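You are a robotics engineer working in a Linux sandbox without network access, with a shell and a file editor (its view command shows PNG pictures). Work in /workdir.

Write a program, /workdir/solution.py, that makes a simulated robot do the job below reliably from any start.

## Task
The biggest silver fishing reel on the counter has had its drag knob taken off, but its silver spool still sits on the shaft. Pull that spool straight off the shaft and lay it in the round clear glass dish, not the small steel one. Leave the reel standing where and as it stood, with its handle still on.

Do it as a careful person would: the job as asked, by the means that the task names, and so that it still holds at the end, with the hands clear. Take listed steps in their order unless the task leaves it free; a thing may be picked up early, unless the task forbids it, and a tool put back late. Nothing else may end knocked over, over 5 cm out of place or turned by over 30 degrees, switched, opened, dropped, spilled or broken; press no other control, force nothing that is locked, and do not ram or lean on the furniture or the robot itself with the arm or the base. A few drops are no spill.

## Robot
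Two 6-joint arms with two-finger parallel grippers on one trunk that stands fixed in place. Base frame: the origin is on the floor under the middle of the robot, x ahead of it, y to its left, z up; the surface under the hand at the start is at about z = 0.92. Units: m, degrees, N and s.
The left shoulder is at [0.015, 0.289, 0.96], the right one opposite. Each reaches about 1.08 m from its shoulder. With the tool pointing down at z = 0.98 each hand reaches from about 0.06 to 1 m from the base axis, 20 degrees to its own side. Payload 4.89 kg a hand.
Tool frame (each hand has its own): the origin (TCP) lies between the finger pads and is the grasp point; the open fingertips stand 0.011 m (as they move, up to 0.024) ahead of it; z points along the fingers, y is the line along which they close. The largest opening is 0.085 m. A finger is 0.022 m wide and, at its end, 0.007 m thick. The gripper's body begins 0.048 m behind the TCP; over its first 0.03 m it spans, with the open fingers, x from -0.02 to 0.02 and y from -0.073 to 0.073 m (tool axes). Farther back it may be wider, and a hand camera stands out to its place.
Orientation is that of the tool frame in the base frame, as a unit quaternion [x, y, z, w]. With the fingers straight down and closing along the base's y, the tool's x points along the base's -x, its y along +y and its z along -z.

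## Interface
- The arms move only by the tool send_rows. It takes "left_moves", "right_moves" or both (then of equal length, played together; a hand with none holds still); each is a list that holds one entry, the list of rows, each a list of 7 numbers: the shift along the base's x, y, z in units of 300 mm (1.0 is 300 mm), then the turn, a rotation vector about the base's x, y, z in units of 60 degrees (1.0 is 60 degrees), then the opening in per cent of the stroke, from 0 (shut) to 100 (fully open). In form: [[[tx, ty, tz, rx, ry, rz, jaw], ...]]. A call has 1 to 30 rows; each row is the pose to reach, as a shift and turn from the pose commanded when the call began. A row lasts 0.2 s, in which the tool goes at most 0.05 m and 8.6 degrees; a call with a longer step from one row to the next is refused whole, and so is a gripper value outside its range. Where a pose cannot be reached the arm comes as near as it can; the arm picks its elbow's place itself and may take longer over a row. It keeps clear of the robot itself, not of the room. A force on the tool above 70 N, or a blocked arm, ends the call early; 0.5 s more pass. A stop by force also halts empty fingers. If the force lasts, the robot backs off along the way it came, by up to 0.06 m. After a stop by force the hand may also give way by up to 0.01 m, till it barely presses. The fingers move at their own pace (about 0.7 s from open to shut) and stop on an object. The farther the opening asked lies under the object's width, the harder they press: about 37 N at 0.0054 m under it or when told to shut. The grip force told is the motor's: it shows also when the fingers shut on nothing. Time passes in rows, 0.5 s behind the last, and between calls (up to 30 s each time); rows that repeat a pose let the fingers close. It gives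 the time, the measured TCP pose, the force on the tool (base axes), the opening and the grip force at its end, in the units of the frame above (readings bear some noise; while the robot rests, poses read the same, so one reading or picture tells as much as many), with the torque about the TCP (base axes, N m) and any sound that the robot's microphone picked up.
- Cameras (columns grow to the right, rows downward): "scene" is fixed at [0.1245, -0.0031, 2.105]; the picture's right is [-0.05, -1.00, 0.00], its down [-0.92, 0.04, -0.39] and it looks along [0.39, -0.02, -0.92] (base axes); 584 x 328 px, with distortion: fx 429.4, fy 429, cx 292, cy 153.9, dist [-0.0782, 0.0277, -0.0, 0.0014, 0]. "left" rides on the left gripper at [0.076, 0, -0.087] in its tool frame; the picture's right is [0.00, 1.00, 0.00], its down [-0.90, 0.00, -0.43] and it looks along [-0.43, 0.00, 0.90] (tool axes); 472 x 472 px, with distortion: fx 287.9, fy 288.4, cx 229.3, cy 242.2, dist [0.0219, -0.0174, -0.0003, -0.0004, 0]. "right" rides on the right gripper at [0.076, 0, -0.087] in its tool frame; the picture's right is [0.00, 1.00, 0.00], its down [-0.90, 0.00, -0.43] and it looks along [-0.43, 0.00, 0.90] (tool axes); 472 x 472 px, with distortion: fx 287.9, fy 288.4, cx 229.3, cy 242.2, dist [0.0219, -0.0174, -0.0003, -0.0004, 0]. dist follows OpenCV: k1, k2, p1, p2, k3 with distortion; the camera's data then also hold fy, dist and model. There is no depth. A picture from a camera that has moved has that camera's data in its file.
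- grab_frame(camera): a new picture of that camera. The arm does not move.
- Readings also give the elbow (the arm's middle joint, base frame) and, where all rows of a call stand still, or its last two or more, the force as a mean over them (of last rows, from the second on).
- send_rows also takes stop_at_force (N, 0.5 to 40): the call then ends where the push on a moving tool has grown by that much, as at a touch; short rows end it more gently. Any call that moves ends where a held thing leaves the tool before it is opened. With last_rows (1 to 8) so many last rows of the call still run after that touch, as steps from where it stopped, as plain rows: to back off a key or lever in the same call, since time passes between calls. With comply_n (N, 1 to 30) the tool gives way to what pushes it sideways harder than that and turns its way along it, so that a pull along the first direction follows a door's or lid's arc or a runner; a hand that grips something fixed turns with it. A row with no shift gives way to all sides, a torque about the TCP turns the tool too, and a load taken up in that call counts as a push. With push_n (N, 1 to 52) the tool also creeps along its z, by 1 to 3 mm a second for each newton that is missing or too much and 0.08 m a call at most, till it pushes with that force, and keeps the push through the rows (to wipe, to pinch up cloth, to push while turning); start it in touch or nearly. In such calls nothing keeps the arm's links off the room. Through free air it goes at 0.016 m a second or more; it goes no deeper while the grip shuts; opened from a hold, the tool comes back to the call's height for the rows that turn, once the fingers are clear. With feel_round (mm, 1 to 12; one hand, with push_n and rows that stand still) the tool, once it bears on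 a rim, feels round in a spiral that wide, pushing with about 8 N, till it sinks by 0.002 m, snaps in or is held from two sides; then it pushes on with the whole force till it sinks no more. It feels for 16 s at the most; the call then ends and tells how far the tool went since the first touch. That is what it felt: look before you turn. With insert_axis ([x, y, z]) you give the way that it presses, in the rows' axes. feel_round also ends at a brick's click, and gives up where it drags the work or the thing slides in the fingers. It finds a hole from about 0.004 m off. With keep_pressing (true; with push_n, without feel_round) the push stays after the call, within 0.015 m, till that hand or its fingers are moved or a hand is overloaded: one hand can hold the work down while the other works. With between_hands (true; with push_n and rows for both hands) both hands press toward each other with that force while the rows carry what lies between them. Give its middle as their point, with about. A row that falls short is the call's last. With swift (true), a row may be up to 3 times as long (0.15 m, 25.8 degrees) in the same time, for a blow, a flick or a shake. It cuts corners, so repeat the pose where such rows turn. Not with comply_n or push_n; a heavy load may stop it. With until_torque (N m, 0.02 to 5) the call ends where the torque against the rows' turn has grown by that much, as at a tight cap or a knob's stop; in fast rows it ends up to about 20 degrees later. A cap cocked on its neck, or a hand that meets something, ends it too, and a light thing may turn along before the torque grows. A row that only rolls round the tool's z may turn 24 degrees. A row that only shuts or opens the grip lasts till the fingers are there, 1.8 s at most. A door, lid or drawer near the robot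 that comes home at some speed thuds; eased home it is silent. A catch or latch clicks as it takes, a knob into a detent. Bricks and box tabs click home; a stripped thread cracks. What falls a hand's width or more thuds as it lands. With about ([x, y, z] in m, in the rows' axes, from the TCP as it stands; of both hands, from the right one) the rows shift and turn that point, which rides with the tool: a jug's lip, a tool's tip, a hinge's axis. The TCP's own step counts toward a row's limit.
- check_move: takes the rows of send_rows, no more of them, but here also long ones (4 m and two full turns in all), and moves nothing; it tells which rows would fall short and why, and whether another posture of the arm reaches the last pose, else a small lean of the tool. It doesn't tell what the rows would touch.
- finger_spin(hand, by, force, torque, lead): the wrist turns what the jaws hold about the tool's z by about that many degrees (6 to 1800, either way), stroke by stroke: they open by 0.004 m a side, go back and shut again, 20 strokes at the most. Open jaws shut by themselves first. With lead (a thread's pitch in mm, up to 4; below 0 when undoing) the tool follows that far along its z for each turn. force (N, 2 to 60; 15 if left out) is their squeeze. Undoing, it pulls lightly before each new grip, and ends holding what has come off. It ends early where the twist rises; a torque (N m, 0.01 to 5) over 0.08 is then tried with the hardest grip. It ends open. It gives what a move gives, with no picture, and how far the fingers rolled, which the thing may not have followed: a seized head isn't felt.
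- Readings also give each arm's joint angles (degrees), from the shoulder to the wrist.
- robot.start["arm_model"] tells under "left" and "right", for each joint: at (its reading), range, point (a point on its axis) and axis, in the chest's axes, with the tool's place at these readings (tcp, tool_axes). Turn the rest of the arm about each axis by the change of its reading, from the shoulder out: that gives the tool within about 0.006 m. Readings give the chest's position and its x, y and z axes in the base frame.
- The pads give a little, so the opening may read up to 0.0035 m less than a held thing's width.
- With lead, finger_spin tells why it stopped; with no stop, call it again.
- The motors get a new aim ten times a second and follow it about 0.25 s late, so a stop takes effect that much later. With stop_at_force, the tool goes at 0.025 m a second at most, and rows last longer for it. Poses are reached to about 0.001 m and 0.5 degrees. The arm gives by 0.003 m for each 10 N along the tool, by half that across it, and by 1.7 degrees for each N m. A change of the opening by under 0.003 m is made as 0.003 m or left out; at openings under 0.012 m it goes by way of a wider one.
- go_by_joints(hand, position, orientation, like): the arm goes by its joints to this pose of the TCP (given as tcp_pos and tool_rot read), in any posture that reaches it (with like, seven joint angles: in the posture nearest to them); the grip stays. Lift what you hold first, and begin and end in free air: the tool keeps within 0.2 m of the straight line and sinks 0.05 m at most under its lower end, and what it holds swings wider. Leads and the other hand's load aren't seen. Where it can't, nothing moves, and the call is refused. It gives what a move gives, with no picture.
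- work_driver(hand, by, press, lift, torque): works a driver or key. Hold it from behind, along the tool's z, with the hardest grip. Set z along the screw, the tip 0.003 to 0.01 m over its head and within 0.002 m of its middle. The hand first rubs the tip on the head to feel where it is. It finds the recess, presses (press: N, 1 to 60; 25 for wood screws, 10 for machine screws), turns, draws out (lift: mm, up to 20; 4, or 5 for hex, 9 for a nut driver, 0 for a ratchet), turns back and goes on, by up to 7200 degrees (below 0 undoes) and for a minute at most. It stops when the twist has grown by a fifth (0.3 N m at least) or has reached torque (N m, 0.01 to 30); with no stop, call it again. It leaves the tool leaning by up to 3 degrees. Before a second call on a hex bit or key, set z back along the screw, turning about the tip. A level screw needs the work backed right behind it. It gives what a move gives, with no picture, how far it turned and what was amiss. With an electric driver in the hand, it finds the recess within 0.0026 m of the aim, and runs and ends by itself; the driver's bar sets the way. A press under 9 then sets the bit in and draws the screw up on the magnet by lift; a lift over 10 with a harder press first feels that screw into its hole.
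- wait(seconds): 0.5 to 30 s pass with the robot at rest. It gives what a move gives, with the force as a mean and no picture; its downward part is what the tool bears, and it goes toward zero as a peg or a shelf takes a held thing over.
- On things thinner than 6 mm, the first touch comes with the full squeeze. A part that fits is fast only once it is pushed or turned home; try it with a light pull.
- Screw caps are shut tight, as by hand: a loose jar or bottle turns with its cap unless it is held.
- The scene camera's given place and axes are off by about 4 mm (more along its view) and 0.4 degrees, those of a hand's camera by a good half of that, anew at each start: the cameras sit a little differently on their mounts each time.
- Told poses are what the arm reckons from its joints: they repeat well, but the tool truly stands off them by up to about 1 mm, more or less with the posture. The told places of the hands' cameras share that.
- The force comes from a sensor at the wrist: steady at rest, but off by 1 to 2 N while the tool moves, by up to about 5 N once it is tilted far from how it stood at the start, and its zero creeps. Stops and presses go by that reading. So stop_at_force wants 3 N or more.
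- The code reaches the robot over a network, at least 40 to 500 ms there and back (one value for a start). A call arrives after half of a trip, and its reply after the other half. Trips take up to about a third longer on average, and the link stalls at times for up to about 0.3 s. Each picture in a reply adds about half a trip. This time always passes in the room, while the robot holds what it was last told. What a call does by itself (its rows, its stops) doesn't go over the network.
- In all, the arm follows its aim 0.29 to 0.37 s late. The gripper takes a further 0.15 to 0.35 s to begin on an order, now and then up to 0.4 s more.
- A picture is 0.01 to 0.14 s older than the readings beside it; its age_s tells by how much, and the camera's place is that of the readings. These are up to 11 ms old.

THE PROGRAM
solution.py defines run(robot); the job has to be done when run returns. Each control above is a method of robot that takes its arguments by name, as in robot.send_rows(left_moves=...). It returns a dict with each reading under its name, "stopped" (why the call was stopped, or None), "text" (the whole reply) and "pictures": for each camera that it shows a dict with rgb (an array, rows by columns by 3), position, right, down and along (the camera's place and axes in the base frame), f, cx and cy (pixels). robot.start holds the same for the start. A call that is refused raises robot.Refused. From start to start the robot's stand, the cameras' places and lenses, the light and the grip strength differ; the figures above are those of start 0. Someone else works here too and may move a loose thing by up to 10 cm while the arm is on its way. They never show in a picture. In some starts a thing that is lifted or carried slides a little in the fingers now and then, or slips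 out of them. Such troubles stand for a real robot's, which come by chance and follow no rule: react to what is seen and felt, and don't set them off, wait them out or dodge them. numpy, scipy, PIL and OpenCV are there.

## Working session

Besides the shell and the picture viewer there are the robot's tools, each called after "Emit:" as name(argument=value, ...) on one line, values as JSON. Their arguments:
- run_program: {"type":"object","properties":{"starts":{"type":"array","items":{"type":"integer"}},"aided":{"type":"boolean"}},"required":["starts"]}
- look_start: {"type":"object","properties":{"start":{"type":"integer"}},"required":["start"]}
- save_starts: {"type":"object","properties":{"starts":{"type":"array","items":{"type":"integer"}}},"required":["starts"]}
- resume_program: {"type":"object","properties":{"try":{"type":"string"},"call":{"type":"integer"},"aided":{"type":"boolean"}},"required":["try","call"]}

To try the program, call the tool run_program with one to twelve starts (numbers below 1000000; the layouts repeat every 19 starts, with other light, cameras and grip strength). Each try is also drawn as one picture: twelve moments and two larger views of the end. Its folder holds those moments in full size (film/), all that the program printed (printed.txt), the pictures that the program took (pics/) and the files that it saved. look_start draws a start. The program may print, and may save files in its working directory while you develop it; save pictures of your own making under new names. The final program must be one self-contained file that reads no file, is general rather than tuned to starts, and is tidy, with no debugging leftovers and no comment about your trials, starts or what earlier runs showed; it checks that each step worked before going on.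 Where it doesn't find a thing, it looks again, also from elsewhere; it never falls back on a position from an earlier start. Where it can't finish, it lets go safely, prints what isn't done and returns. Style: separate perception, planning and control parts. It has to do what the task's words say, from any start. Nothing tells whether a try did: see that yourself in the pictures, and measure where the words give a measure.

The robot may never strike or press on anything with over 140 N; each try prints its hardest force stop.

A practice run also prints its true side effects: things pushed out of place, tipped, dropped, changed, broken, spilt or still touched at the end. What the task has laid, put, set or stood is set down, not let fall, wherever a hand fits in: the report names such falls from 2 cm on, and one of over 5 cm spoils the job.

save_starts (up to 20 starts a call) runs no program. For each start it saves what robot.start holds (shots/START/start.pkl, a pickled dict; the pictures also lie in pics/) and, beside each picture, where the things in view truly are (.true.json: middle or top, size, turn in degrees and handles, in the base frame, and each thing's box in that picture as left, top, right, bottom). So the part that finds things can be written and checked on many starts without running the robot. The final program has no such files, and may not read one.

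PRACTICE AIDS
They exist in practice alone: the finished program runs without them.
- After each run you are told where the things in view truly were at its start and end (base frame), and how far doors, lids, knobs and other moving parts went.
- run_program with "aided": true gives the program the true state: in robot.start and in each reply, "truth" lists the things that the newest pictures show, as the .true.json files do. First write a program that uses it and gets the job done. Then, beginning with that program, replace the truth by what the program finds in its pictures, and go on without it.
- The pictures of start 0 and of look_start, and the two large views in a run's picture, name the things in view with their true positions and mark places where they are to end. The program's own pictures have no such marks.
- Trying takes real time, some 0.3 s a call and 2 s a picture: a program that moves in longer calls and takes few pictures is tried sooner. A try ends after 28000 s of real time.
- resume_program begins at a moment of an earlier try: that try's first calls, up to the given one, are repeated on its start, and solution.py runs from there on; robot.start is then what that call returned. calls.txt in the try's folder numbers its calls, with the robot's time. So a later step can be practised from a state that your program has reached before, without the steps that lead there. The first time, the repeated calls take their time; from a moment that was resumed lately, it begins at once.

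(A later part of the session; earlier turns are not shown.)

Emit:
run_program(starts=[200,201,202,203,204,205,206,207,208,209,210,211])

```text
start 200: the program ran to its end; ended at 88 s after 44 calls; force stops 0; side effects: none; picture: runs/017_start200/film.png
truly, at the start (base frame, m): big reel middle [0.696, 0.075, 0.988], turned -90.0 degrees; big reel drag knob middle [0.615, 0.35, 0.929], turned -90.0 degrees; big reel bail middle [0.72, 0.081, 1.039], turned to -0.0 degrees (shut 0.0, open 140.0); glass parts dish middle [0.605, -0.083, 0.93], turned -90.0 degrees; big reel spool middle [0.738, 0.075, 1.033], turned -90.0 degrees; big reel rotor middle [0.738, 0.075, 1.007], turned to -4.5 degrees (shut 0.0, open 360.0); big reel handle grip middle [0.79, 0.153, 0.97], turned to 1.5 degrees (shut 0.0, open 360.0); big reel handle middle [0.762, 0.098, 0.964], turned 180.0 degrees; big reel screw cap middle [0.732, 0.057, 0.957], turned -1.0 degrees
truly, at the end (base frame, m): big reel middle [0.696, 0.075, 0.988], turned -90.0 degrees; big reel bail middle [0.72, 0.081, 1.039], turned to -0.0 degrees (shut 0.0, open 140.0); big reel rotor middle [0.738, 0.075, 1.007], turned to -4.3 degrees (shut 0.0, open 360.0); big reel handle middle [0.762, 0.098, 0.964], turned 180.0 degrees; big reel handle grip middle [0.79, 0.153, 0.97], turned to 1.5 degrees (shut 0.0, open 360.0); big reel screw cap middle [0.733, 0.056, 0.957], turned 0.0 degrees; toothbrush middle [0.71, -0.58, 0.928], turned -93.0 degrees; big reel drag knob middle [0.615, 0.35, 0.929], turned -90.0 degrees; big reel spool middle [0.607, -0.084, 0.947], turned -90.0 degrees; reel oil bottle cap middle [0.86, -0.49, 1.018], turned -90.0 degrees; brass shim washer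 middle [0.716, -0.354, 0.924], turned -90.0 degrees; cross screwdriver middle [0.78, -0.58, 0.932], turned -86.0 degrees; steel washer dish middle [0.73, -0.35, 0.927], turned -90.0 degrees
truly, parts that move: big reel bail turns from 0 (shut) to 140 (open) degrees: -0 at the start, -0 to -0 on the way, -0 at the end; big reel rotor turns from 0 (shut) to 360 (open) degrees: -4.5 at the start, -4.5 to -4.3 on the way, -4.3 at the end; big reel handle grip turns from 0 (shut) to 360 (open) degrees: 1.5 at the start, 1.5 to 1.5 on the way, 1.5 at the end; small reel bail turns from 0 (shut) to 140 (open) degrees: -0 at the start, -0 to -0 on the way, -0 at the end; small reel rotor turns from 0 (shut) to 360 (open) degrees: -1.1 at the start, -1.1 to -1.1 on the way, -1.1 at the end; stripped reel bail turns from 0 (shut) to 140 (open) degrees: -0 at the start, -0 to -0 on the way, -0 at the end
Done: the spool is in the glass dish and the reel stands as it stood.

start 201: the program ran to its end; ended at 83 s after 44 calls; force stops 0; side effects: none; picture: runs/017_start201/film.png
truly, at the start (base frame, m): big reel middle [0.646, 0.075, 0.988], turned -90.0 degrees; big reel bail middle [0.67, 0.081, 1.039], turned to -0.0 degrees (shut 0.0, open 140.0); big reel spool middle [0.688, 0.075, 1.033], turned -90.0 degrees; big reel rotor middle [0.688, 0.075, 1.007], turned to -4.5 degrees (shut 0.0, open 360.0); big reel drag knob middle [0.565, 0.35, 0.929], turned -90.0 degrees; glass parts dish middle [0.555, -0.083, 0.93], turned -90.0 degrees; big reel handle middle [0.712, 0.098, 0.964], turned 180.0 degrees; big reel handle grip middle [0.74, 0.153, 0.97], turned to 1.5 degrees (shut 0.0, open 360.0); brass shim washer middle [0.666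, -0.354, 0.924], turned -90.0 degrees; big reel screw cap middle [0.682, 0.057, 0.957], turned -1.0 degrees; big reel anti-reverse switch middle [0.714, 0.072, 0.967], turned to 0.0 degrees (shut 0.0, open 50.0); brass shim washer middle [0.686, -0.336, 0.924], turned -90.0 degrees; steel washer dish middle [0.68, -0.35, 0.927], turned -90.0 degrees; brass shim washer middle [0.692, -0.362, 0.924], turned -90.0 degrees
truly, at the end (base frame, m): big reel middle [0.646, 0.075, 0.988], turned -90.0 degrees; big reel bail middle [0.67, 0.081, 1.039], turned to -0.0 degrees (shut 0.0, open 140.0); big reel rotor middle [0.688, 0.075, 1.007], turned to -4.4 degrees (shut 0.0, open 360.0); big reel handle middle [0.712, 0.098, 0.964], turned 180.0 degrees; big reel handle grip middle [0.74, 0.153, 0.97], turned to 1.5 degrees (shut 0.0, open 360.0); big reel screw cap middle [0.682, 0.057, 0.957], turned 0.0 degrees; toothbrush middle [0.66, -0.58, 0.928], turned -93.0 degrees; reel oil bottle cap middle [0.81, -0.49, 1.018], turned -90.0 degrees; cross screwdriver middle [0.73, -0.58, 0.932], turned -86.0 degrees; big reel drag knob middle [0.565, 0.35, 0.929], turned -90.0 degrees; brass shim washer middle [0.666, -0.354, 0.924], turned -90.0 degrees; steel washer dish middle [0.68, -0.35, 0.927], turned -90.0 degrees; brass shim washer middle [0.692, -0.362, 0.924], turned -90.0 degrees; big reel spool middle [0.556, -0.086, 0.947], turned -90.0 degrees; reel oil bottle middle [0.81, -0.49, 0.971], turned -90.0 degrees
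truly, parts that move: big reel bail turns from 0 (shut) to 140 (open) degrees: -0 at the start, -0 to -0 on the way, -0 at the end; big reel rotor turns from 0 (shut) to 360 (open) degrees: -4.5 at the start, -4.5 to -4.4 on the way, -4.4 at the end; big reel handle grip turns from 0 (shut) to 360 (open) degrees: 1.5 at the start, 1.5 to 1.5 on the way, 1.5 at the end; big reel anti-reverse switch turns from 0 (shut) to 50 (open) degrees: 0 at the start, 0 to 0 on the way, 0 at the end; small reel bail turns from 0 (shut) to 140 (open) degrees: -0 at the start, -0 to -0 on the way, -0 at the end; small reel rotor turns from 0 (shut) to 360 (open) degrees: -1.1 at the start, -1.1 to -1.1 on the way, -1.1 at the end; stripped reel bail turns from 0 (shut) to 140 (open) degrees: -0 at the start, -0 to -0 on the way, -0 at the end
Done: the spool is in the glass dish and the reel stands as it stood.

start 202: the program ran to its end; ended at 83 s after 44 calls; force stops 0; side effects: none; picture: runs/017_start202/film.png
truly, at the start (base frame, m): big reel middle [0.646, 0.075, 0.988], turned -90.0 degrees; big reel bail middle [0.67, 0.081, 1.039], turned to -0.0 degrees (shut 0.0, open 140.0); glass parts dish middle [0.555, -0.083, 0.93], turned -90.0 degrees; big reel spool middle [0.688, 0.075, 1.033], turned -90.0 degrees; big reel drag knob middle [0.565, 0.35, 0.929], turned -90.0 degrees; brass shim washer middle [0.666, -0.354, 0.924], turned -90.0 degrees; brass shim washer middle [0.686, -0.336, 0.924], turned -90.0 degrees; big reel rotor middle [0.688, 0.075, 1.007], turned to -4.5 degrees (shut 0.0, open 360.0); steel washer dish middle [0.68, -0.35, 0.927], turned -90.0 degrees; brass shim washer middle [0.692, -0.362, 0.924], turned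 -90.0 degrees; big reel handle middle [0.712, 0.098, 0.964], turned 180.0 degrees; big reel handle grip middle [0.74, 0.153, 0.97], turned to 1.5 degrees (shut 0.0, open 360.0); big reel anti-reverse switch middle [0.714, 0.072, 0.967], turned to 0.0 degrees (shut 0.0, open 50.0); big reel screw cap middle [0.682, 0.057, 0.957], turned -1.0 degrees; reel oil bottle cap middle [0.81, -0.49, 1.018], turned -90.0 degrees
truly, at the end (base frame, m): big reel middle [0.646, 0.075, 0.988], turned -90.0 degrees; big reel bail middle [0.67, 0.081, 1.039], turned to -0.0 degrees (shut 0.0, open 140.0); big reel rotor middle [0.688, 0.075, 1.007], turned to -4.2 degrees (shut 0.0, open 360.0); big reel handle middle [0.712, 0.098, 0.964], turned -180.0 degrees; big reel handle grip middle [0.739, 0.153, 0.97], turned to 1.5 degrees (shut 0.0, open 360.0); big reel screw cap middle [0.682, 0.057, 0.957], turned 0.0 degrees; toothbrush middle [0.66, -0.58, 0.928], turned -93.0 degrees; reel oil bottle cap middle [0.81, -0.49, 1.018], turned -90.0 degrees; cross screwdriver middle [0.73, -0.58, 0.932], turned -86.0 degrees; big reel drag knob middle [0.565, 0.35, 0.929], turned -90.0 degrees; brass shim washer middle [0.666, -0.354, 0.924], turned -90.0 degrees; steel washer dish middle [0.68, -0.35, 0.927], turned -90.0 degrees; brass shim washer middle [0.692, -0.362, 0.924], turned -90.0 degrees; big reel spool middle [0.556, -0.083, 0.947], turned -90.0 degrees; brass shim washer middle [0.686, -0.336, 0.924], turned -90.0 degrees; reel oil bottle middle [0.81, -0.49, 0.971], turned -90.0 degrees
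truly, parts that move: big reel bail turns from 0 (shut) to 140 (open) degrees: -0 at the start, -0 to -0 on the way, -0 at the end; big reel rotor turns from 0 (shut) to 360 (open) degrees: -4.5 at the start, -4.5 to -4.2 on the way, -4.2 at the end; big reel handle grip turns from 0 (shut) to 360 (open) degrees: 1.5 at the start, 1.5 to 1.5 on the way, 1.5 at the end; big reel anti-reverse switch turns from 0 (shut) to 50 (open) degrees: 0 at the start, 0 to 0 on the way, 0 at the end; small reel bail turns from 0 (shut) to 140 (open) degrees: -0 at the start, -0 to -0 on the way, -0 at the end; small reel rotor turns from 0 (shut) to 360 (open) degrees: -1.1 at the start, -1.1 to -1.1 on the way, -1.1 at the end; stripped reel bail turns from 0 (shut) to 140 (open) degrees: -0 at the start, -0 to -0 on the way, -0 at the end
Done: the spool is in the glass dish and the reel stands as it stood.

start 203: the program ran to its end; ended at 81 s after 44 calls; force stops 0; side effects: none; picture: runs/017_start203/film.png
truly, at the start (base frame, m): big reel middle [0.646, 0.075, 0.988], turned -90.0 degrees; big reel drag knob middle [0.565, 0.35, 0.929], turned -90.0 degrees; big reel bail middle [0.67, 0.081, 1.039], turned to -0.0 degrees (shut 0.0, open 140.0); big reel spool middle [0.688, 0.075, 1.033], turned -90.0 degrees; big reel rotor middle [0.688, 0.075, 1.007], turned to -4.5 degrees (shut 0.0, open 360.0); big reel handle middle [0.712, 0.098, 0.964], turned 180.0 degrees; big reel handle grip middle [0.74, 0.153, 0.97], turned to 1.5 degrees (shut 0.0, open 360.0); big reel screw cap middle [0.682, 0.057, 0.957], turned -1.0 degrees; glass parts dish middle [0.555, -0.083, 0.93], turned -90.0 degrees
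truly, at the end (base frame, m): big reel middle [0.646, 0.075, 0.988], turned -90.0 degrees; big reel bail middle [0.67, 0.081, 1.039], turned to -0.0 degrees (shut 0.0, open 140.0); big reel rotor middle [0.688, 0.075, 1.007], turned to -4.2 degrees (shut 0.0, open 360.0); big reel handle middle [0.712, 0.098, 0.964], turned 180.0 degrees; big reel handle grip middle [0.74, 0.153, 0.97], turned to 1.5 degrees (shut 0.0, open 360.0); big reel screw cap middle [0.683, 0.057, 0.957], turned 0.0 degrees; toothbrush middle [0.66, -0.58, 0.928], turned -93.0 degrees; reel oil bottle cap middle [0.81, -0.49, 1.018], turned -90.0 degrees; cross screwdriver middle [0.73, -0.58, 0.932], turned -86.0 degrees; big reel drag knob middle [0.565, 0.35, 0.929], turned -90.0 degrees; brass shim washer middle [0.666, -0.354, 0.924], turned -90.0 degrees; steel washer dish middle [0.68, -0.35, 0.927], turned -90.0 degrees; brass shim washer middle [0.692, -0.362, 0.924], turned -90.0 degrees; big reel spool middle [0.553, -0.085, 0.947], turned -90.0 degrees; brass shim washer middle [0.686, -0.336, 0.924], turned -90.0 degrees; reel oil bottle middle [0.81, -0.49, 0.971], turned -90.0 degrees
truly, parts that move: big reel bail turns from 0 (shut) to 140 (open) degrees: -0 at the start, -0 to -0 on the way, -0 at the end; big reel rotor turns from 0 (shut) to 360 (open) degrees: -4.5 at the start, -4.5 to -4.2 on the way, -4.2 at the end; big reel handle grip turns from 0 (shut) to 360 (open) degrees: 1.5 at the start, 1.5 to 1.5 on the way, 1.5 at the end; small reel bail turns from 0 (shut) to 140 (open) degrees: -0 at the start, -0 to -0 on the way, -0 at the end; small reel rotor turns from 0 (shut) to 360 (open) degrees: -1.1 at the start, -1.1 to -1.1 on the way, -1.1 at the end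; stripped reel bail turns from 0 (shut) to 140 (open) degrees: -0 at the start, -0 to -0 on the way, -0 at the end
Done: the spool is in the glass dish and the reel stands as it stood.

start 204: the program ran to its end; ended at 96 s after 44 calls; force stops 0; side effects: none; picture: runs/017_start204/film.png
truly, at the start (base frame, m): big reel middle [0.646, 0.075, 0.988], turned -90.0 degrees; big reel bail middle [0.67, 0.081, 1.039], turned to -0.0 degrees (shut 0.0, open 140.0); big reel spool middle [0.688, 0.075, 1.033], turned -90.0 degrees; big reel rotor middle [0.688, 0.075, 1.007], turned to -4.5 degrees (shut 0.0, open 360.0); glass parts dish middle [0.555, -0.083, 0.93], turned -90.0 degrees; big reel drag knob middle [0.565, 0.35, 0.929], turned -90.0 degrees; big reel handle middle [0.712, 0.098, 0.964], turned 180.0 degrees; big reel screw cap middle [0.682, 0.057, 0.957], turned -1.0 degrees; big reel handle grip middle [0.74, 0.153, 0.97], turned to 1.5 degrees (shut 0.0, open 360.0); brass shim washer middle [0.686, -0.336, 0.924], turned -90.0 degrees; steel washer dish middle [0.68, -0.35, 0.927], turned -90.0 degrees
truly, at the end (base frame, m): big reel middle [0.646, 0.075, 0.988], turned -90.0 degrees; big reel bail middle [0.67, 0.081, 1.039], turned to -0.0 degrees (shut 0.0, open 140.0); big reel rotor middle [0.688, 0.075, 1.007], turned to -4.3 degrees (shut 0.0, open 360.0); big reel handle middle [0.712, 0.098, 0.964], turned 180.0 degrees; big reel handle grip middle [0.74, 0.153, 0.97], turned to 1.5 degrees (shut 0.0, open 360.0); big reel screw cap middle [0.683, 0.057, 0.957], turned 0.0 degrees; toothbrush middle [0.66, -0.58, 0.928], turned -93.0 degrees; reel oil bottle cap middle [0.81, -0.49, 1.018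], turned -90.0 degrees; cross screwdriver middle [0.73, -0.58, 0.932], turned -86.0 degrees; big reel drag knob middle [0.565, 0.35, 0.929], turned -90.0 degrees; brass shim washer middle [0.666, -0.354, 0.924], turned -90.0 degrees; steel washer dish middle [0.68, -0.35, 0.927], turned -90.0 degrees; brass shim washer middle [0.692, -0.362, 0.924], turned -90.0 degrees; brass shim washer middle [0.686, -0.336, 0.924], turned -90.0 degrees; big reel spool middle [0.551, -0.085, 0.947], turned -90.0 degrees; reel oil bottle middle [0.81, -0.49, 0.971], turned -90.0 degrees
truly, parts that move: big reel bail turns from 0 (shut) to 140 (open) degrees: -0 at the start, -0 to -0 on the way, -0 at the end; big reel rotor turns from 0 (shut) to 360 (open) degrees: -4.5 at the start, -4.5 to -4.3 on the way, -4.3 at the end; big reel handle grip turns from 0 (shut) to 360 (open) degrees: 1.5 at the start, 1.5 to 1.5 on the way, 1.5 at the end; small reel bail turns from 0 (shut) to 140 (open) degrees: -0 at the start, -0 to -0 on the way, -0 at the end; small reel rotor turns from 0 (shut) to 360 (open) degrees: -1.1 at the start, -1.1 to -1.1 on the way, -1.1 at the end; stripped reel bail turns from 0 (shut) to 140 (open) degrees: -0 at the start, -0 to -0 on the way, -0 at the end
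Done: the spool is in the glass dish and the reel stands as it stood.

start 205: the program ran to its end; ended at 87 s after 44 calls; force stops 0; side effects: none; picture: runs/017_start205/film.png
truly, at the start (base frame, m): big reel middle [0.646, 0.075, 0.988], turned -90.0 degrees; glass parts dish middle [0.555, -0.083, 0.93], turned -90.0 degrees; brass shim washer middle [0.666, -0.354, 0.924], turned -90.0 degrees; big reel bail middle [0.67, 0.081, 1.039], turned to -0.0 degrees (shut 0.0, open 140.0); brass shim washer middle [0.686, -0.336, 0.924], turned -90.0 degrees; steel washer dish middle [0.68, -0.35, 0.927], turned -90.0 degrees; brass shim washer middle [0.692, -0.362, 0.924], turned -90.0 degrees; big reel spool middle [0.688, 0.075, 1.033], turned -90.0 degrees; big reel drag knob middle [0.565, 0.35, 0.929], turned -90.0 degrees; big reel rotor middle [0.688, 0.075, 1.007], turned to -4.5 degrees (shut 0.0, open 360.0); big reel handle middle [0.712, 0.098, 0.964], turned 180.0 degrees; big reel screw cap middle [0.682, 0.057, 0.957], turned -1.0 degrees; big reel handle grip middle [0.74, 0.153, 0.97], turned to 1.5 degrees (shut 0.0, open 360.0); reel oil bottle cap middle [0.81, -0.49, 1.018], turned -90.0 degrees
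truly, at the end (base frame, m): big reel middle [0.646, 0.074, 0.988], turned -90.0 degrees; big reel bail middle [0.67, 0.081, 1.039], turned to -0.0 degrees (shut 0.0, open 140.0); big reel rotor middle [0.688, 0.074, 1.007], turned to -4.3 degrees (shut 0.0, open 360.0); big reel handle middle [0.712, 0.097, 0.964], turned 180.0 degrees; big reel handle grip middle [0.74, 0.152, 0.97], turned to 1.5 degrees (shut 0.0, open 360.0); big reel screw cap middle [0.683, 0.056, 0.957], turned 0.0 degrees; toothbrush middle [0.66, -0.58, 0.928], turned -93.0 degrees; reel oil bottle cap middle [0.81, -0.49, 1.018], turned -90.0 degrees; cross screwdriver middle [0.73, -0.58, 0.932], turned -86.0 degrees; big reel drag knob middle [0.565, 0.35, 0.929], turned -90.0 degrees; brass shim washer middle [0.666, -0.354, 0.924], turned -90.0 degrees; steel washer dish middle [0.68, -0.35, 0.927], turned -90.0 degrees; brass shim washer middle [0.692, -0.362, 0.924], turned -90.0 degrees; big reel spool middle [0.554, -0.083, 0.947], turned -98.0 degrees; brass shim washer middle [0.686, -0.336, 0.924], turned -90.0 degrees; reel oil bottle middle [0.81, -0.49, 0.971], turned -90.0 degrees
truly, parts that move: big reel bail turns from 0 (shut) to 140 (open) degrees: -0 at the start, -0 to -0 on the way, -0 at the end; big reel rotor turns from 0 (shut) to 360 (open) degrees: -4.5 at the start, -4.5 to -4.3 on the way, -4.3 at the end; big reel handle grip turns from 0 (shut) to 360 (open) degrees: 1.5 at the start, 1.5 to 1.5 on the way, 1.5 at the end; small reel bail turns from 0 (shut) to 140 (open) degrees: -0 at the start, -0 to -0 on the way, -0 at the end; small reel rotor turns from 0 (shut) to 360 (open) degrees: -1.1 at the start, -1.1 to -1.1 on the way, -1.1 at the end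; stripped reel bail turns from 0 (shut) to 140 (open) degrees: -0 at the start, -0 to -0 on the way, -0 at the end
Done: the spool is in the glass dish and the reel stands as it stood.

start 206: the program ran to its end; ended at 80 s after 44 calls; force stops 0; side effects: none; picture: runs/017_start206/film.png
truly, at the start (base frame, m): big reel middle [0.646, 0.075, 0.988], turned -90.0 degrees; glass parts dish middle [0.555, -0.083, 0.93], turned -90.0 degrees; big reel bail middle [0.67, 0.081, 1.039], turned to -0.0 degrees (shut 0.0, open 140.0); big reel drag knob middle [0.565, 0.35, 0.929], turned -90.0 degrees; big reel spool middle [0.688, 0.075, 1.033], turned -90.0 degrees; big reel rotor middle [0.688, 0.075, 1.007], turned to -4.5 degrees (shut 0.0, open 360.0); big reel screw cap middle [0.682, 0.057, 0.957], turned -1.0 degrees; big reel handle middle [0.712, 0.098, 0.964], turned 180.0 degrees; big reel handle grip middle [0.74, 0.153, 0.97], turned to 1.5 degrees (shut 0.0, open 360.0); steel washer dish middle [0.68, -0.35, 0.927], turned -90.0 degrees
truly, at the end (base frame, m): big reel middle [0.646, 0.075, 0.988], turned -90.0 degrees; big reel bail middle [0.67, 0.081, 1.039], turned to -0.0 degrees (shut 0.0, open 140.0); big reel rotor middle [0.689, 0.075, 1.007], turned to -4.3 degrees (shut 0.0, open 360.0); big reel handle middle [0.712, 0.097, 0.964], turned 180.0 degrees; big reel handle grip middle [0.74, 0.153, 0.97], turned to 1.5 degrees (shut 0.0, open 360.0); big reel screw cap middle [0.683, 0.056, 0.957], turned 0.0 degrees; toothbrush middle [0.66, -0.58, 0.928], turned -93.0 degrees; reel oil bottle cap middle [0.81, -0.49, 1.018], turned -90.0 degrees; cross screwdriver middle [0.73, -0.58, 0.932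], turned -86.0 degrees; big reel drag knob middle [0.565, 0.35, 0.929], turned -90.0 degrees; brass shim washer middle [0.666, -0.354, 0.924], turned -90.0 degrees; steel washer dish middle [0.68, -0.35, 0.927], turned -90.0 degrees; brass shim washer middle [0.692, -0.362, 0.924], turned -90.0 degrees; brass shim washer middle [0.686, -0.336, 0.924], turned -90.0 degrees; big reel spool middle [0.554, -0.084, 0.947], turned -90.0 degrees; reel oil bottle middle [0.81, -0.49, 0.971], turned -90.0 degrees
truly, parts that move: big reel bail turns from 0 (shut) to 140 (open) degrees: -0 at the start, -0 to -0 on the way, -0 at the end; big reel rotor turns from 0 (shut) to 360 (open) degrees: -4.5 at the start, -4.5 to -4.3 on the way, -4.3 at the end; big reel handle grip turns from 0 (shut) to 360 (open) degrees: 1.5 at the start, 1.5 to 1.5 on the way, 1.5 at the end; small reel bail turns from 0 (shut) to 140 (open) degrees: -0 at the start, -0 to -0 on the way, -0 at the end; small reel rotor turns from 0 (shut) to 360 (open) degrees: -1.1 at the start, -1.1 to -1.1 on the way, -1.1 at the end; stripped reel bail turns from 0 (shut) to 140 (open) degrees: -0 at the start, -0 to -0 on the way, -0 at the end
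Done: the spool is in the glass dish and the reel stands as it stood.

start 207: the program ran to its end; ended at 82 s after 44 calls; force stops 0; side effects: none; picture: runs/017_start207/film.png
truly, at the start (base frame, m): big reel middle [0.646, 0.075, 0.988], turned -90.0 degrees; glass parts dish middle [0.555, -0.083, 0.93], turned -90.0 degrees; big reel drag knob middle [0.565, 0.35, 0.929], turned -90.0 degrees; big reel bail middle [0.67, 0.081, 1.039], turned to -0.0 degrees (shut 0.0, open 140.0); big reel spool middle [0.688, 0.075, 1.033], turned -90.0 degrees; big reel rotor middle [0.688, 0.075, 1.007], turned to -4.5 degrees (shut 0.0, open 360.0); big reel handle middle [0.712, 0.098, 0.964], turned 180.0 degrees; big reel handle grip middle [0.74, 0.153, 0.97], turned to 1.5 degrees (shut 0.0, open 360.0); big reel screw cap middle [0.682, 0.057, 0.957], turned -1.0 degrees; brass shim washer middle [0.666, -0.354, 0.924], turned -90.0 degrees; steel washer dish middle [0.68, -0.35, 0.927], turned -90.0 degrees
truly, at the end (base frame, m): big reel middle [0.646, 0.074, 0.988], turned -90.0 degrees; big reel bail middle [0.67, 0.08, 1.039], turned to -0.0 degrees (shut 0.0, open 140.0); big reel rotor middle [0.689, 0.074, 1.007], turned to -4.4 degrees (shut 0.0, open 360.0); big reel handle middle [0.712, 0.097, 0.964], turned 180.0 degrees; big reel handle grip middle [0.74, 0.152, 0.97], turned to 1.5 degrees (shut 0.0, open 360.0); big reel screw cap middle [0.683, 0.056, 0.957], turned 0.0 degrees; toothbrush middle [0.66, -0.58, 0.928], turned -93.0 degrees; reel oil bottle cap middle [0.81, -0.49, 1.018], turned -90.0 degrees; cross screwdriver middle [0.73, -0.58, 0.932], turned -86.0 degrees; brass shim washer middle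 [0.666, -0.354, 0.924], turned -90.0 degrees; steel washer dish middle [0.68, -0.35, 0.927], turned -90.0 degrees; brass shim washer middle [0.692, -0.362, 0.924], turned -90.0 degrees; big reel spool middle [0.554, -0.081, 0.947], turned -90.0 degrees; brass shim washer middle [0.686, -0.336, 0.924], turned -90.0 degrees; reel oil bottle middle [0.81, -0.49, 0.971], turned -90.0 degrees
truly, parts that move: big reel bail turns from 0 (shut) to 140 (open) degrees: -0 at the start, -0 to -0 on the way, -0 at the end; big reel rotor turns from 0 (shut) to 360 (open) degrees: -4.5 at the start, -4.5 to -4.4 on the way, -4.4 at the end; big reel handle grip turns from 0 (shut) to 360 (open) degrees: 1.5 at the start, 1.5 to 1.5 on the way, 1.5 at the end; small reel bail turns from 0 (shut) to 140 (open) degrees: -0 at the start, -0 to -0 on the way, -0 at the end; small reel rotor turns from 0 (shut) to 360 (open) degrees: -1.1 at the start, -1.1 to -1.1 on the way, -1.1 at the end; stripped reel bail turns from 0 (shut) to 140 (open) degrees: -0 at the start, -0 to -0 on the way, -0 at the end
Done: the spool is in the glass dish and the reel stands as it stood.

start 208: the program ran to its end; ended at 170 s after 85 calls; force stops 0; side effects: none; picture: runs/017_start208/film.png
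truly, at the start (base frame, m): big reel middle [0.646, 0.075, 0.988], turned -90.0 degrees; glass parts dish middle [0.555, -0.083, 0.93], turned -90.0 degrees; big reel bail middle [0.67, 0.081, 1.039], turned to -0.0 degrees (shut 0.0, open 140.0); big reel spool middle [0.688, 0.075, 1.033], turned -90.0 degrees; big reel rotor middle [0.688, 0.075, 1.007], turned to -4.5 degrees (shut 0.0, open 360.0)
truly, at the end (base frame, m): big reel middle [0.646, 0.074, 0.988], turned -90.0 degrees; big reel bail middle [0.671, 0.081, 1.039], turned to -0.0 degrees (shut 0.0, open 140.0); big reel rotor middle [0.689, 0.074, 1.007], turned to -4.2 degrees (shut 0.0, open 360.0); big reel handle middle [0.713, 0.097, 0.964], turned 180.0 degrees; big reel handle grip middle [0.74, 0.152, 0.97], turned to 1.5 degrees (shut 0.0, open 360.0); big reel anti-reverse switch middle [0.715, 0.072, 0.967], turned to 0.0 degrees (shut 0.0, open 50.0); big reel screw cap middle [0.683, 0.056, 0.957], turned 0.0 degrees; toothbrush middle [0.66, -0.58, 0.928], turned -93.0 degrees; reel oil bottle cap middle [0.81, -0.49, 1.018], turned -90.0 degrees; cross screwdriver middle [0.73, -0.58, 0.932], turned -86.0 degrees; big reel drag knob middle [0.565, 0.35, 0.929], turned -90.0 degrees; brass shim washer middle [0.666, -0.354, 0.924], turned -90.0 degrees; steel washer dish middle [0.68, -0.35, 0.927], turned -90.0 degrees; brass shim washer middle [0.692, -0.362, 0.924], turned -90.0 degrees; brass shim washer middle [0.686, -0.336, 0.924], turned -90.0 degrees; reel oil bottle middle [0.81, -0.49, 0.971], turned -90.0 degrees
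truly, parts that move: big reel bail turns from 0 (shut) to 140 (open) degrees: -0 at the start, -0 to -0 on the way, -0 at the end; big reel rotor turns from 0 (shut) to 360 (open) degrees: -4.5 at the start, -4.5 to -4.2 on the way, -4.2 at the end; big reel handle grip turns from 0 (shut) to 360 (open) degrees: 1.5 at the start, 1.5 to 1.5 on the way, 1.5 at the end; big reel anti-reverse switch turns from 0 (shut) to 50 (open) degrees: 0 at the start, 0 to 0 on the way, 0 at the end; small reel bail turns from 0 (shut) to 140 (open) degrees: -0 at the start, -0 to -0 on the way, -0 at the end; small reel rotor turns from 0 (shut) to 360 (open) degrees: -1.1 at the start, -1.1 to -1.1 on the way, -1.1 at the end; big reel handle drive turns from 0 (shut) to 360 (open) degrees: -0.8 at the start, -0.8 to -0.8 on the way, -0.8 at the end; stripped reel bail turns from 0 (shut) to 140 (open) degrees: -0 at the start, -0 to -0 on the way, -0 at the end
Looking again: the spool slipped out of the fingers.
Done: the spool is in the glass dish and the reel stands as it stood.

start 209: the program ran to its end; ended at 82 s after 44 calls; force stops 0; side effects: none; picture: runs/017_start209/film.png
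truly, at the start (base frame, m): big reel middle [0.646, 0.025, 0.988], turned -90.0 degrees; glass parts dish middle [0.555, -0.133, 0.93], turned -90.0 degrees; brass shim washer middle [0.666, -0.404, 0.924], turned -90.0 degrees; brass shim washer middle [0.686, -0.386, 0.924], turned -90.0 degrees; steel washer dish middle [0.68, -0.4, 0.927], turned -90.0 degrees; brass shim washer middle [0.692, -0.412, 0.924], turned -90.0 degrees; big reel bail middle [0.67, 0.031, 1.039], turned to -0.0 degrees (shut 0.0, open 140.0); big reel spool middle [0.688, 0.025, 1.033], turned -90.0 degrees; big reel rotor middle [0.688, 0.025, 1.007], turned to -4.5 degrees (shut 0.0, open 360.0); big reel screw cap middle [0.682, 0.007, 0.957], turned -1.0 degrees; big reel drag knob middle [0.565, 0.3, 0.929], turned -90.0 degrees
truly, at the end (base frame, m): big reel middle [0.646, 0.024, 0.988], turned -90.0 degrees; big reel bail middle [0.67, 0.03, 1.039], turned to -0.0 degrees (shut 0.0, open 140.0); big reel rotor middle [0.689, 0.024, 1.007], turned to -4.3 degrees (shut 0.0, open 360.0); big reel handle grip middle [0.74, 0.102, 0.97], turned to 1.5 degrees (shut 0.0, open 360.0); big reel handle middle [0.712, 0.047, 0.964], turned 180.0 degrees; big reel screw cap middle [0.683, 0.006, 0.957], turned 0.0 degrees; toothbrush middle [0.66, -0.63, 0.928], turned -93.0 degrees; big reel drag knob middle [0.565, 0.3, 0.929], turned -90.0 degrees; reel oil bottle cap middle [0.81, -0.54, 1.018], turned -90.0 degrees; brass shim washer middle [0.666, -0.404, 0.924], turned -90.0 degrees; steel washer dish middle [0.68, -0.4, 0.927], turned -90.0 degrees; brass shim washer middle [0.692, -0.412, 0.924], turned -90.0 degrees; brass shim washer middle [0.686, -0.386, 0.924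], turned -90.0 degrees; cross screwdriver middle [0.73, -0.63, 0.932], turned -86.0 degrees; reel oil bottle middle [0.81, -0.54, 0.971], turned -90.0 degrees
truly, parts that move: big reel bail turns from 0 (shut) to 140 (open) degrees: -0 at the start, -0 to -0 on the way, -0 at the end; big reel rotor turns from 0 (shut) to 360 (open) degrees: -4.5 at the start, -4.5 to -4.3 on the way, -4.3 at the end; big reel handle grip turns from 0 (shut) to 360 (open) degrees: 1.5 at the start, 1.5 to 1.5 on the way, 1.5 at the end; small reel bail turns from 0 (shut) to 140 (open) degrees: -0 at the start, -0 to -0 on the way, -0 at the end; small reel rotor turns from 0 (shut) to 360 (open) degrees: -1.1 at the start, -1.1 to -1.1 on the way, -1.1 at the end; stripped reel bail turns from 0 (shut) to 140 (open) degrees: -0 at the start, -0 to -0 on the way, -0 at the end
Done: the spool is in the glass dish and the reel stands as it stood.

start 210: the program ran to its end; ended at 93 s after 44 calls; force stops 0; side effects: none; picture: runs/017_start210/film.png
truly, at the start (base frame, m): big reel middle [0.696, 0.075, 0.988], turned -90.0 degrees; big reel drag knob middle [0.615, 0.35, 0.929], turned -90.0 degrees; big reel bail middle [0.72, 0.081, 1.039], turned to -0.0 degrees (shut 0.0, open 140.0); big reel spool middle [0.738, 0.075, 1.033], turned -90.0 degrees; big reel rotor middle [0.738, 0.075, 1.007], turned to -4.5 degrees (shut 0.0, open 360.0); big reel handle middle [0.762, 0.098, 0.964], turned 180.0 degrees; big reel handle grip middle [0.79, 0.153, 0.97], turned to 1.5 degrees (shut 0.0, open 360.0); big reel screw cap middle [0.732, 0.057, 0.957], turned -1.0 degrees; glass parts dish middle [0.605, -0.083, 0.93], turned -90.0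 degrees
truly, at the end (base frame, m): big reel middle [0.696, 0.075, 0.988], turned -90.0 degrees; big reel bail middle [0.72, 0.081, 1.039], turned to -0.0 degrees (shut 0.0, open 140.0); big reel rotor middle [0.739, 0.075, 1.007], turned to -4.3 degrees (shut 0.0, open 360.0); big reel handle middle [0.762, 0.098, 0.964], turned 180.0 degrees; big reel handle grip middle [0.79, 0.153, 0.97], turned to 1.5 degrees (shut 0.0, open 360.0); big reel screw cap middle [0.733, 0.056, 0.957], turned 0.0 degrees; toothbrush middle [0.71, -0.58, 0.928], turned -93.0 degrees; big reel drag knob middle [0.615, 0.35, 0.929], turned -90.0 degrees; big reel spool middle [0.599, -0.083, 0.947], turned -90.0 degrees; reel oil bottle cap middle [0.86, -0.49, 1.018], turned -90.0 degrees; brass shim washer middle [0.716, -0.354, 0.924], turned -90.0 degrees; cross screwdriver middle [0.78, -0.58, 0.932], turned -86.0 degrees; steel washer dish middle [0.73, -0.35, 0.927], turned -90.0 degrees
truly, parts that move: big reel bail turns from 0 (shut) to 140 (open) degrees: -0 at the start, -0 to -0 on the way, -0 at the end; big reel rotor turns from 0 (shut) to 360 (open) degrees: -4.5 at the start, -4.5 to -4.3 on the way, -4.3 at the end; big reel handle grip turns from 0 (shut) to 360 (open) degrees: 1.5 at the start, 1.5 to 1.5 on the way, 1.5 at the end; small reel bail turns from 0 (shut) to 140 (open) degrees: -0 at the start, -0 to -0 on the way, -0 at the end; small reel rotor turns from 0 (shut) to 360 (open) degrees: -1.1 at the start, -1.1 to -1.1 on the way, -1.1 at the end; stripped reel bail turns from 0 (shut) to 140 (open) degrees: -0 at the start, -0 to -0 on the way, -0 at the end
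Done: the spool is in the glass dish and the reel stands as it stood.

start 211: the program ran to its end; ended at 101 s after 44 calls; force stops 0; side effects: none; picture: runs/017_start211/film.png
truly, at the start (base frame, m): big reel middle [0.646, 0.075, 0.988], turned -90.0 degrees; glass parts dish middle [0.555, -0.083, 0.93], turned -90.0 degrees; brass shim washer middle [0.666, -0.354, 0.924], turned -90.0 degrees; brass shim washer middle [0.686, -0.336, 0.924], turned -90.0 degrees; steel washer dish middle [0.68, -0.35, 0.927], turned -90.0 degrees; brass shim washer middle [0.692, -0.362, 0.924], turned -90.0 degrees; big reel bail middle [0.67, 0.081, 1.039], turned to -0.0 degrees (shut 0.0, open 140.0); big reel spool middle [0.688, 0.075, 1.033], turned -90.0 degrees; big reel rotor middle [0.688, 0.075, 1.007], turned to -4.5 degrees (shut 0.0, open 360.0); big reel drag knob middle [0.565, 0.35, 0.929], turned -90.0 degrees; big reel handle middle [0.712, 0.098, 0.964], turned 180.0 degrees; big reel screw cap middle [0.682, 0.057, 0.957], turned -1.0 degrees; reel oil bottle cap middle [0.81, -0.49, 1.018], turned -90.0 degrees; big reel handle grip middle [0.74, 0.153, 0.97], turned to 1.5 degrees (shut 0.0, open 360.0)
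truly, at the end (base frame, m): big reel middle [0.646, 0.075, 0.988], turned -90.0 degrees; big reel bail middle [0.67, 0.081, 1.039], turned to -0.0 degrees (shut 0.0, open 140.0); big reel rotor middle [0.688, 0.075, 1.007], turned to -4.3 degrees (shut 0.0, open 360.0); big reel handle middle [0.712, 0.098, 0.964], turned 180.0 degrees; big reel handle grip middle [0.74, 0.153, 0.97], turned to 1.5 degrees (shut 0.0, open 360.0); big reel screw cap middle [0.683, 0.056, 0.957], turned 0.0 degrees; toothbrush middle [0.66, -0.58, 0.928], turned -93.0 degrees; reel oil bottle cap middle [0.81, -0.49, 1.018], turned -90.0 degrees; cross screwdriver middle [0.73, -0.58, 0.932], turned -86.0 degrees; big reel drag knob middle [0.565, 0.35, 0.929], turned -90.0 degrees; brass shim washer middle [0.666, -0.354, 0.924], turned -90.0 degrees; steel washer dish middle [0.68, -0.35, 0.927], turned -90.0 degrees; brass shim washer middle [0.692, -0.362, 0.924], turned -90.0 degrees; brass shim washer middle [0.686, -0.336, 0.924], turned -90.0 degrees; big reel spool middle [0.555, -0.085, 0.947], turned -90.0 degrees; reel oil bottle middle [0.81, -0.49, 0.971], turned -90.0 degrees
truly, parts that move: big reel bail turns from 0 (shut) to 140 (open) degrees: -0 at the start, -0 to -0 on the way, -0 at the end; big reel rotor turns from 0 (shut) to 360 (open) degrees: -4.5 at the start, -4.5 to -4.3 on the way, -4.3 at the end; big reel handle grip turns from 0 (shut) to 360 (open) degrees: 1.5 at the start, 1.5 to 1.5 on the way, 1.5 at the end; small reel bail turns from 0 (shut) to 140 (open) degrees: -0 at the start, -0 to -0 on the way, -0 at the end; small reel rotor turns from 0 (shut) to 360 (open) degrees: -1.1 at the start, -1.1 to -1.1 on the way, -1.1 at the end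; stripped reel bail turns from 0 (shut) to 140 (open) degrees: -0 at the start, -0 to -0 on the way, -0 at the end
Done: the spool is in the glass dish and the reel stands as it stood.
```

View /workdir/runs/017_start208/film.png

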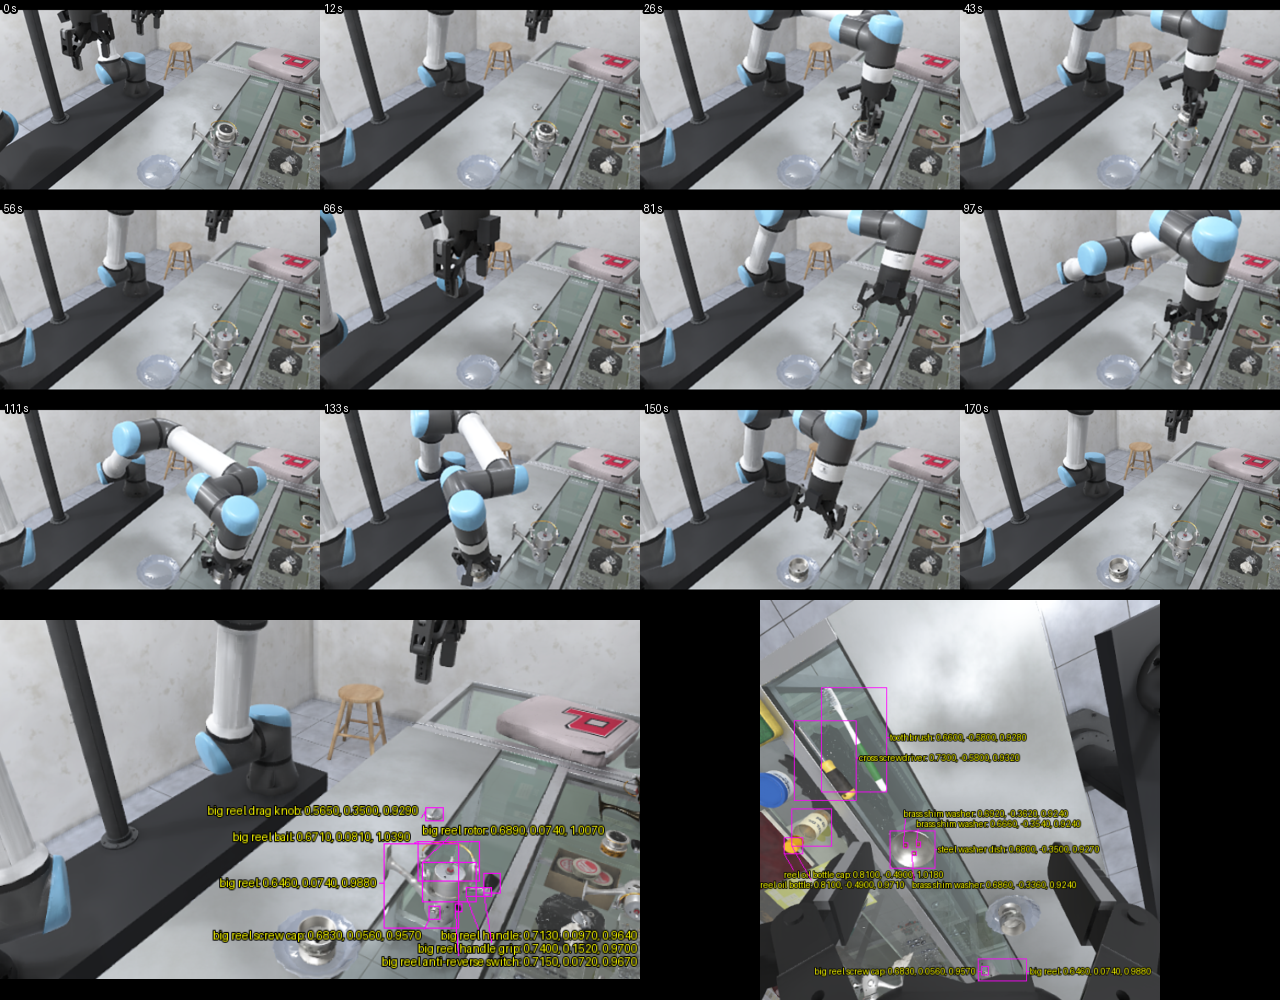

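```bash
cd /workdir; cp solution.py /workdir/dev/solution_017.py; ls runs/017_start208/pics | grep png | tr '\n' ' '; ls runs/017_start209/pics | grep png | tr '\n' ' '; python3 - <<'E'
import cv2,glob,numpy as np
rows=[]
for s in (208,209):
    f=sorted(glob.glob(f'runs/017_start{s}/pics/*left.png'))[-4:]
    rows.append(np.hstack([cv2.resize(cv2.imread(x),(380,380)) for x in f]))
cv2.imwrite('/tmp/a.png',np.vstack(rows))
E
```

```text
000_left.png 000_right.png 000_scene.png 003_scene.png 004_left.png 005_right.png 009_left.png 012_left.png 018_left.png 022_left.png 029_left.png 032_left.png 041_scene.png 042_left.png 043_right.png 047_right.png 050_right.png 054_left.png 056_left.png 063_left.png 067_left.png 074_left.png 077_left.png 082_left.png 083_left.png 086_left.png 087_left.png 090_left.png 098_left.png 100_left.png 103_left.png 105_left.png 000_left.png 000_right.png 000_scene.png 003_scene.png 004_left.png 005_right.png 009_left.png 012_left.png 018_left.png 022_left.png 029_left.png 031_left.png 035_left.png 036_left.png 038_left.png 045_left.png 048_left.png 051_left.png 053_left.png 
```

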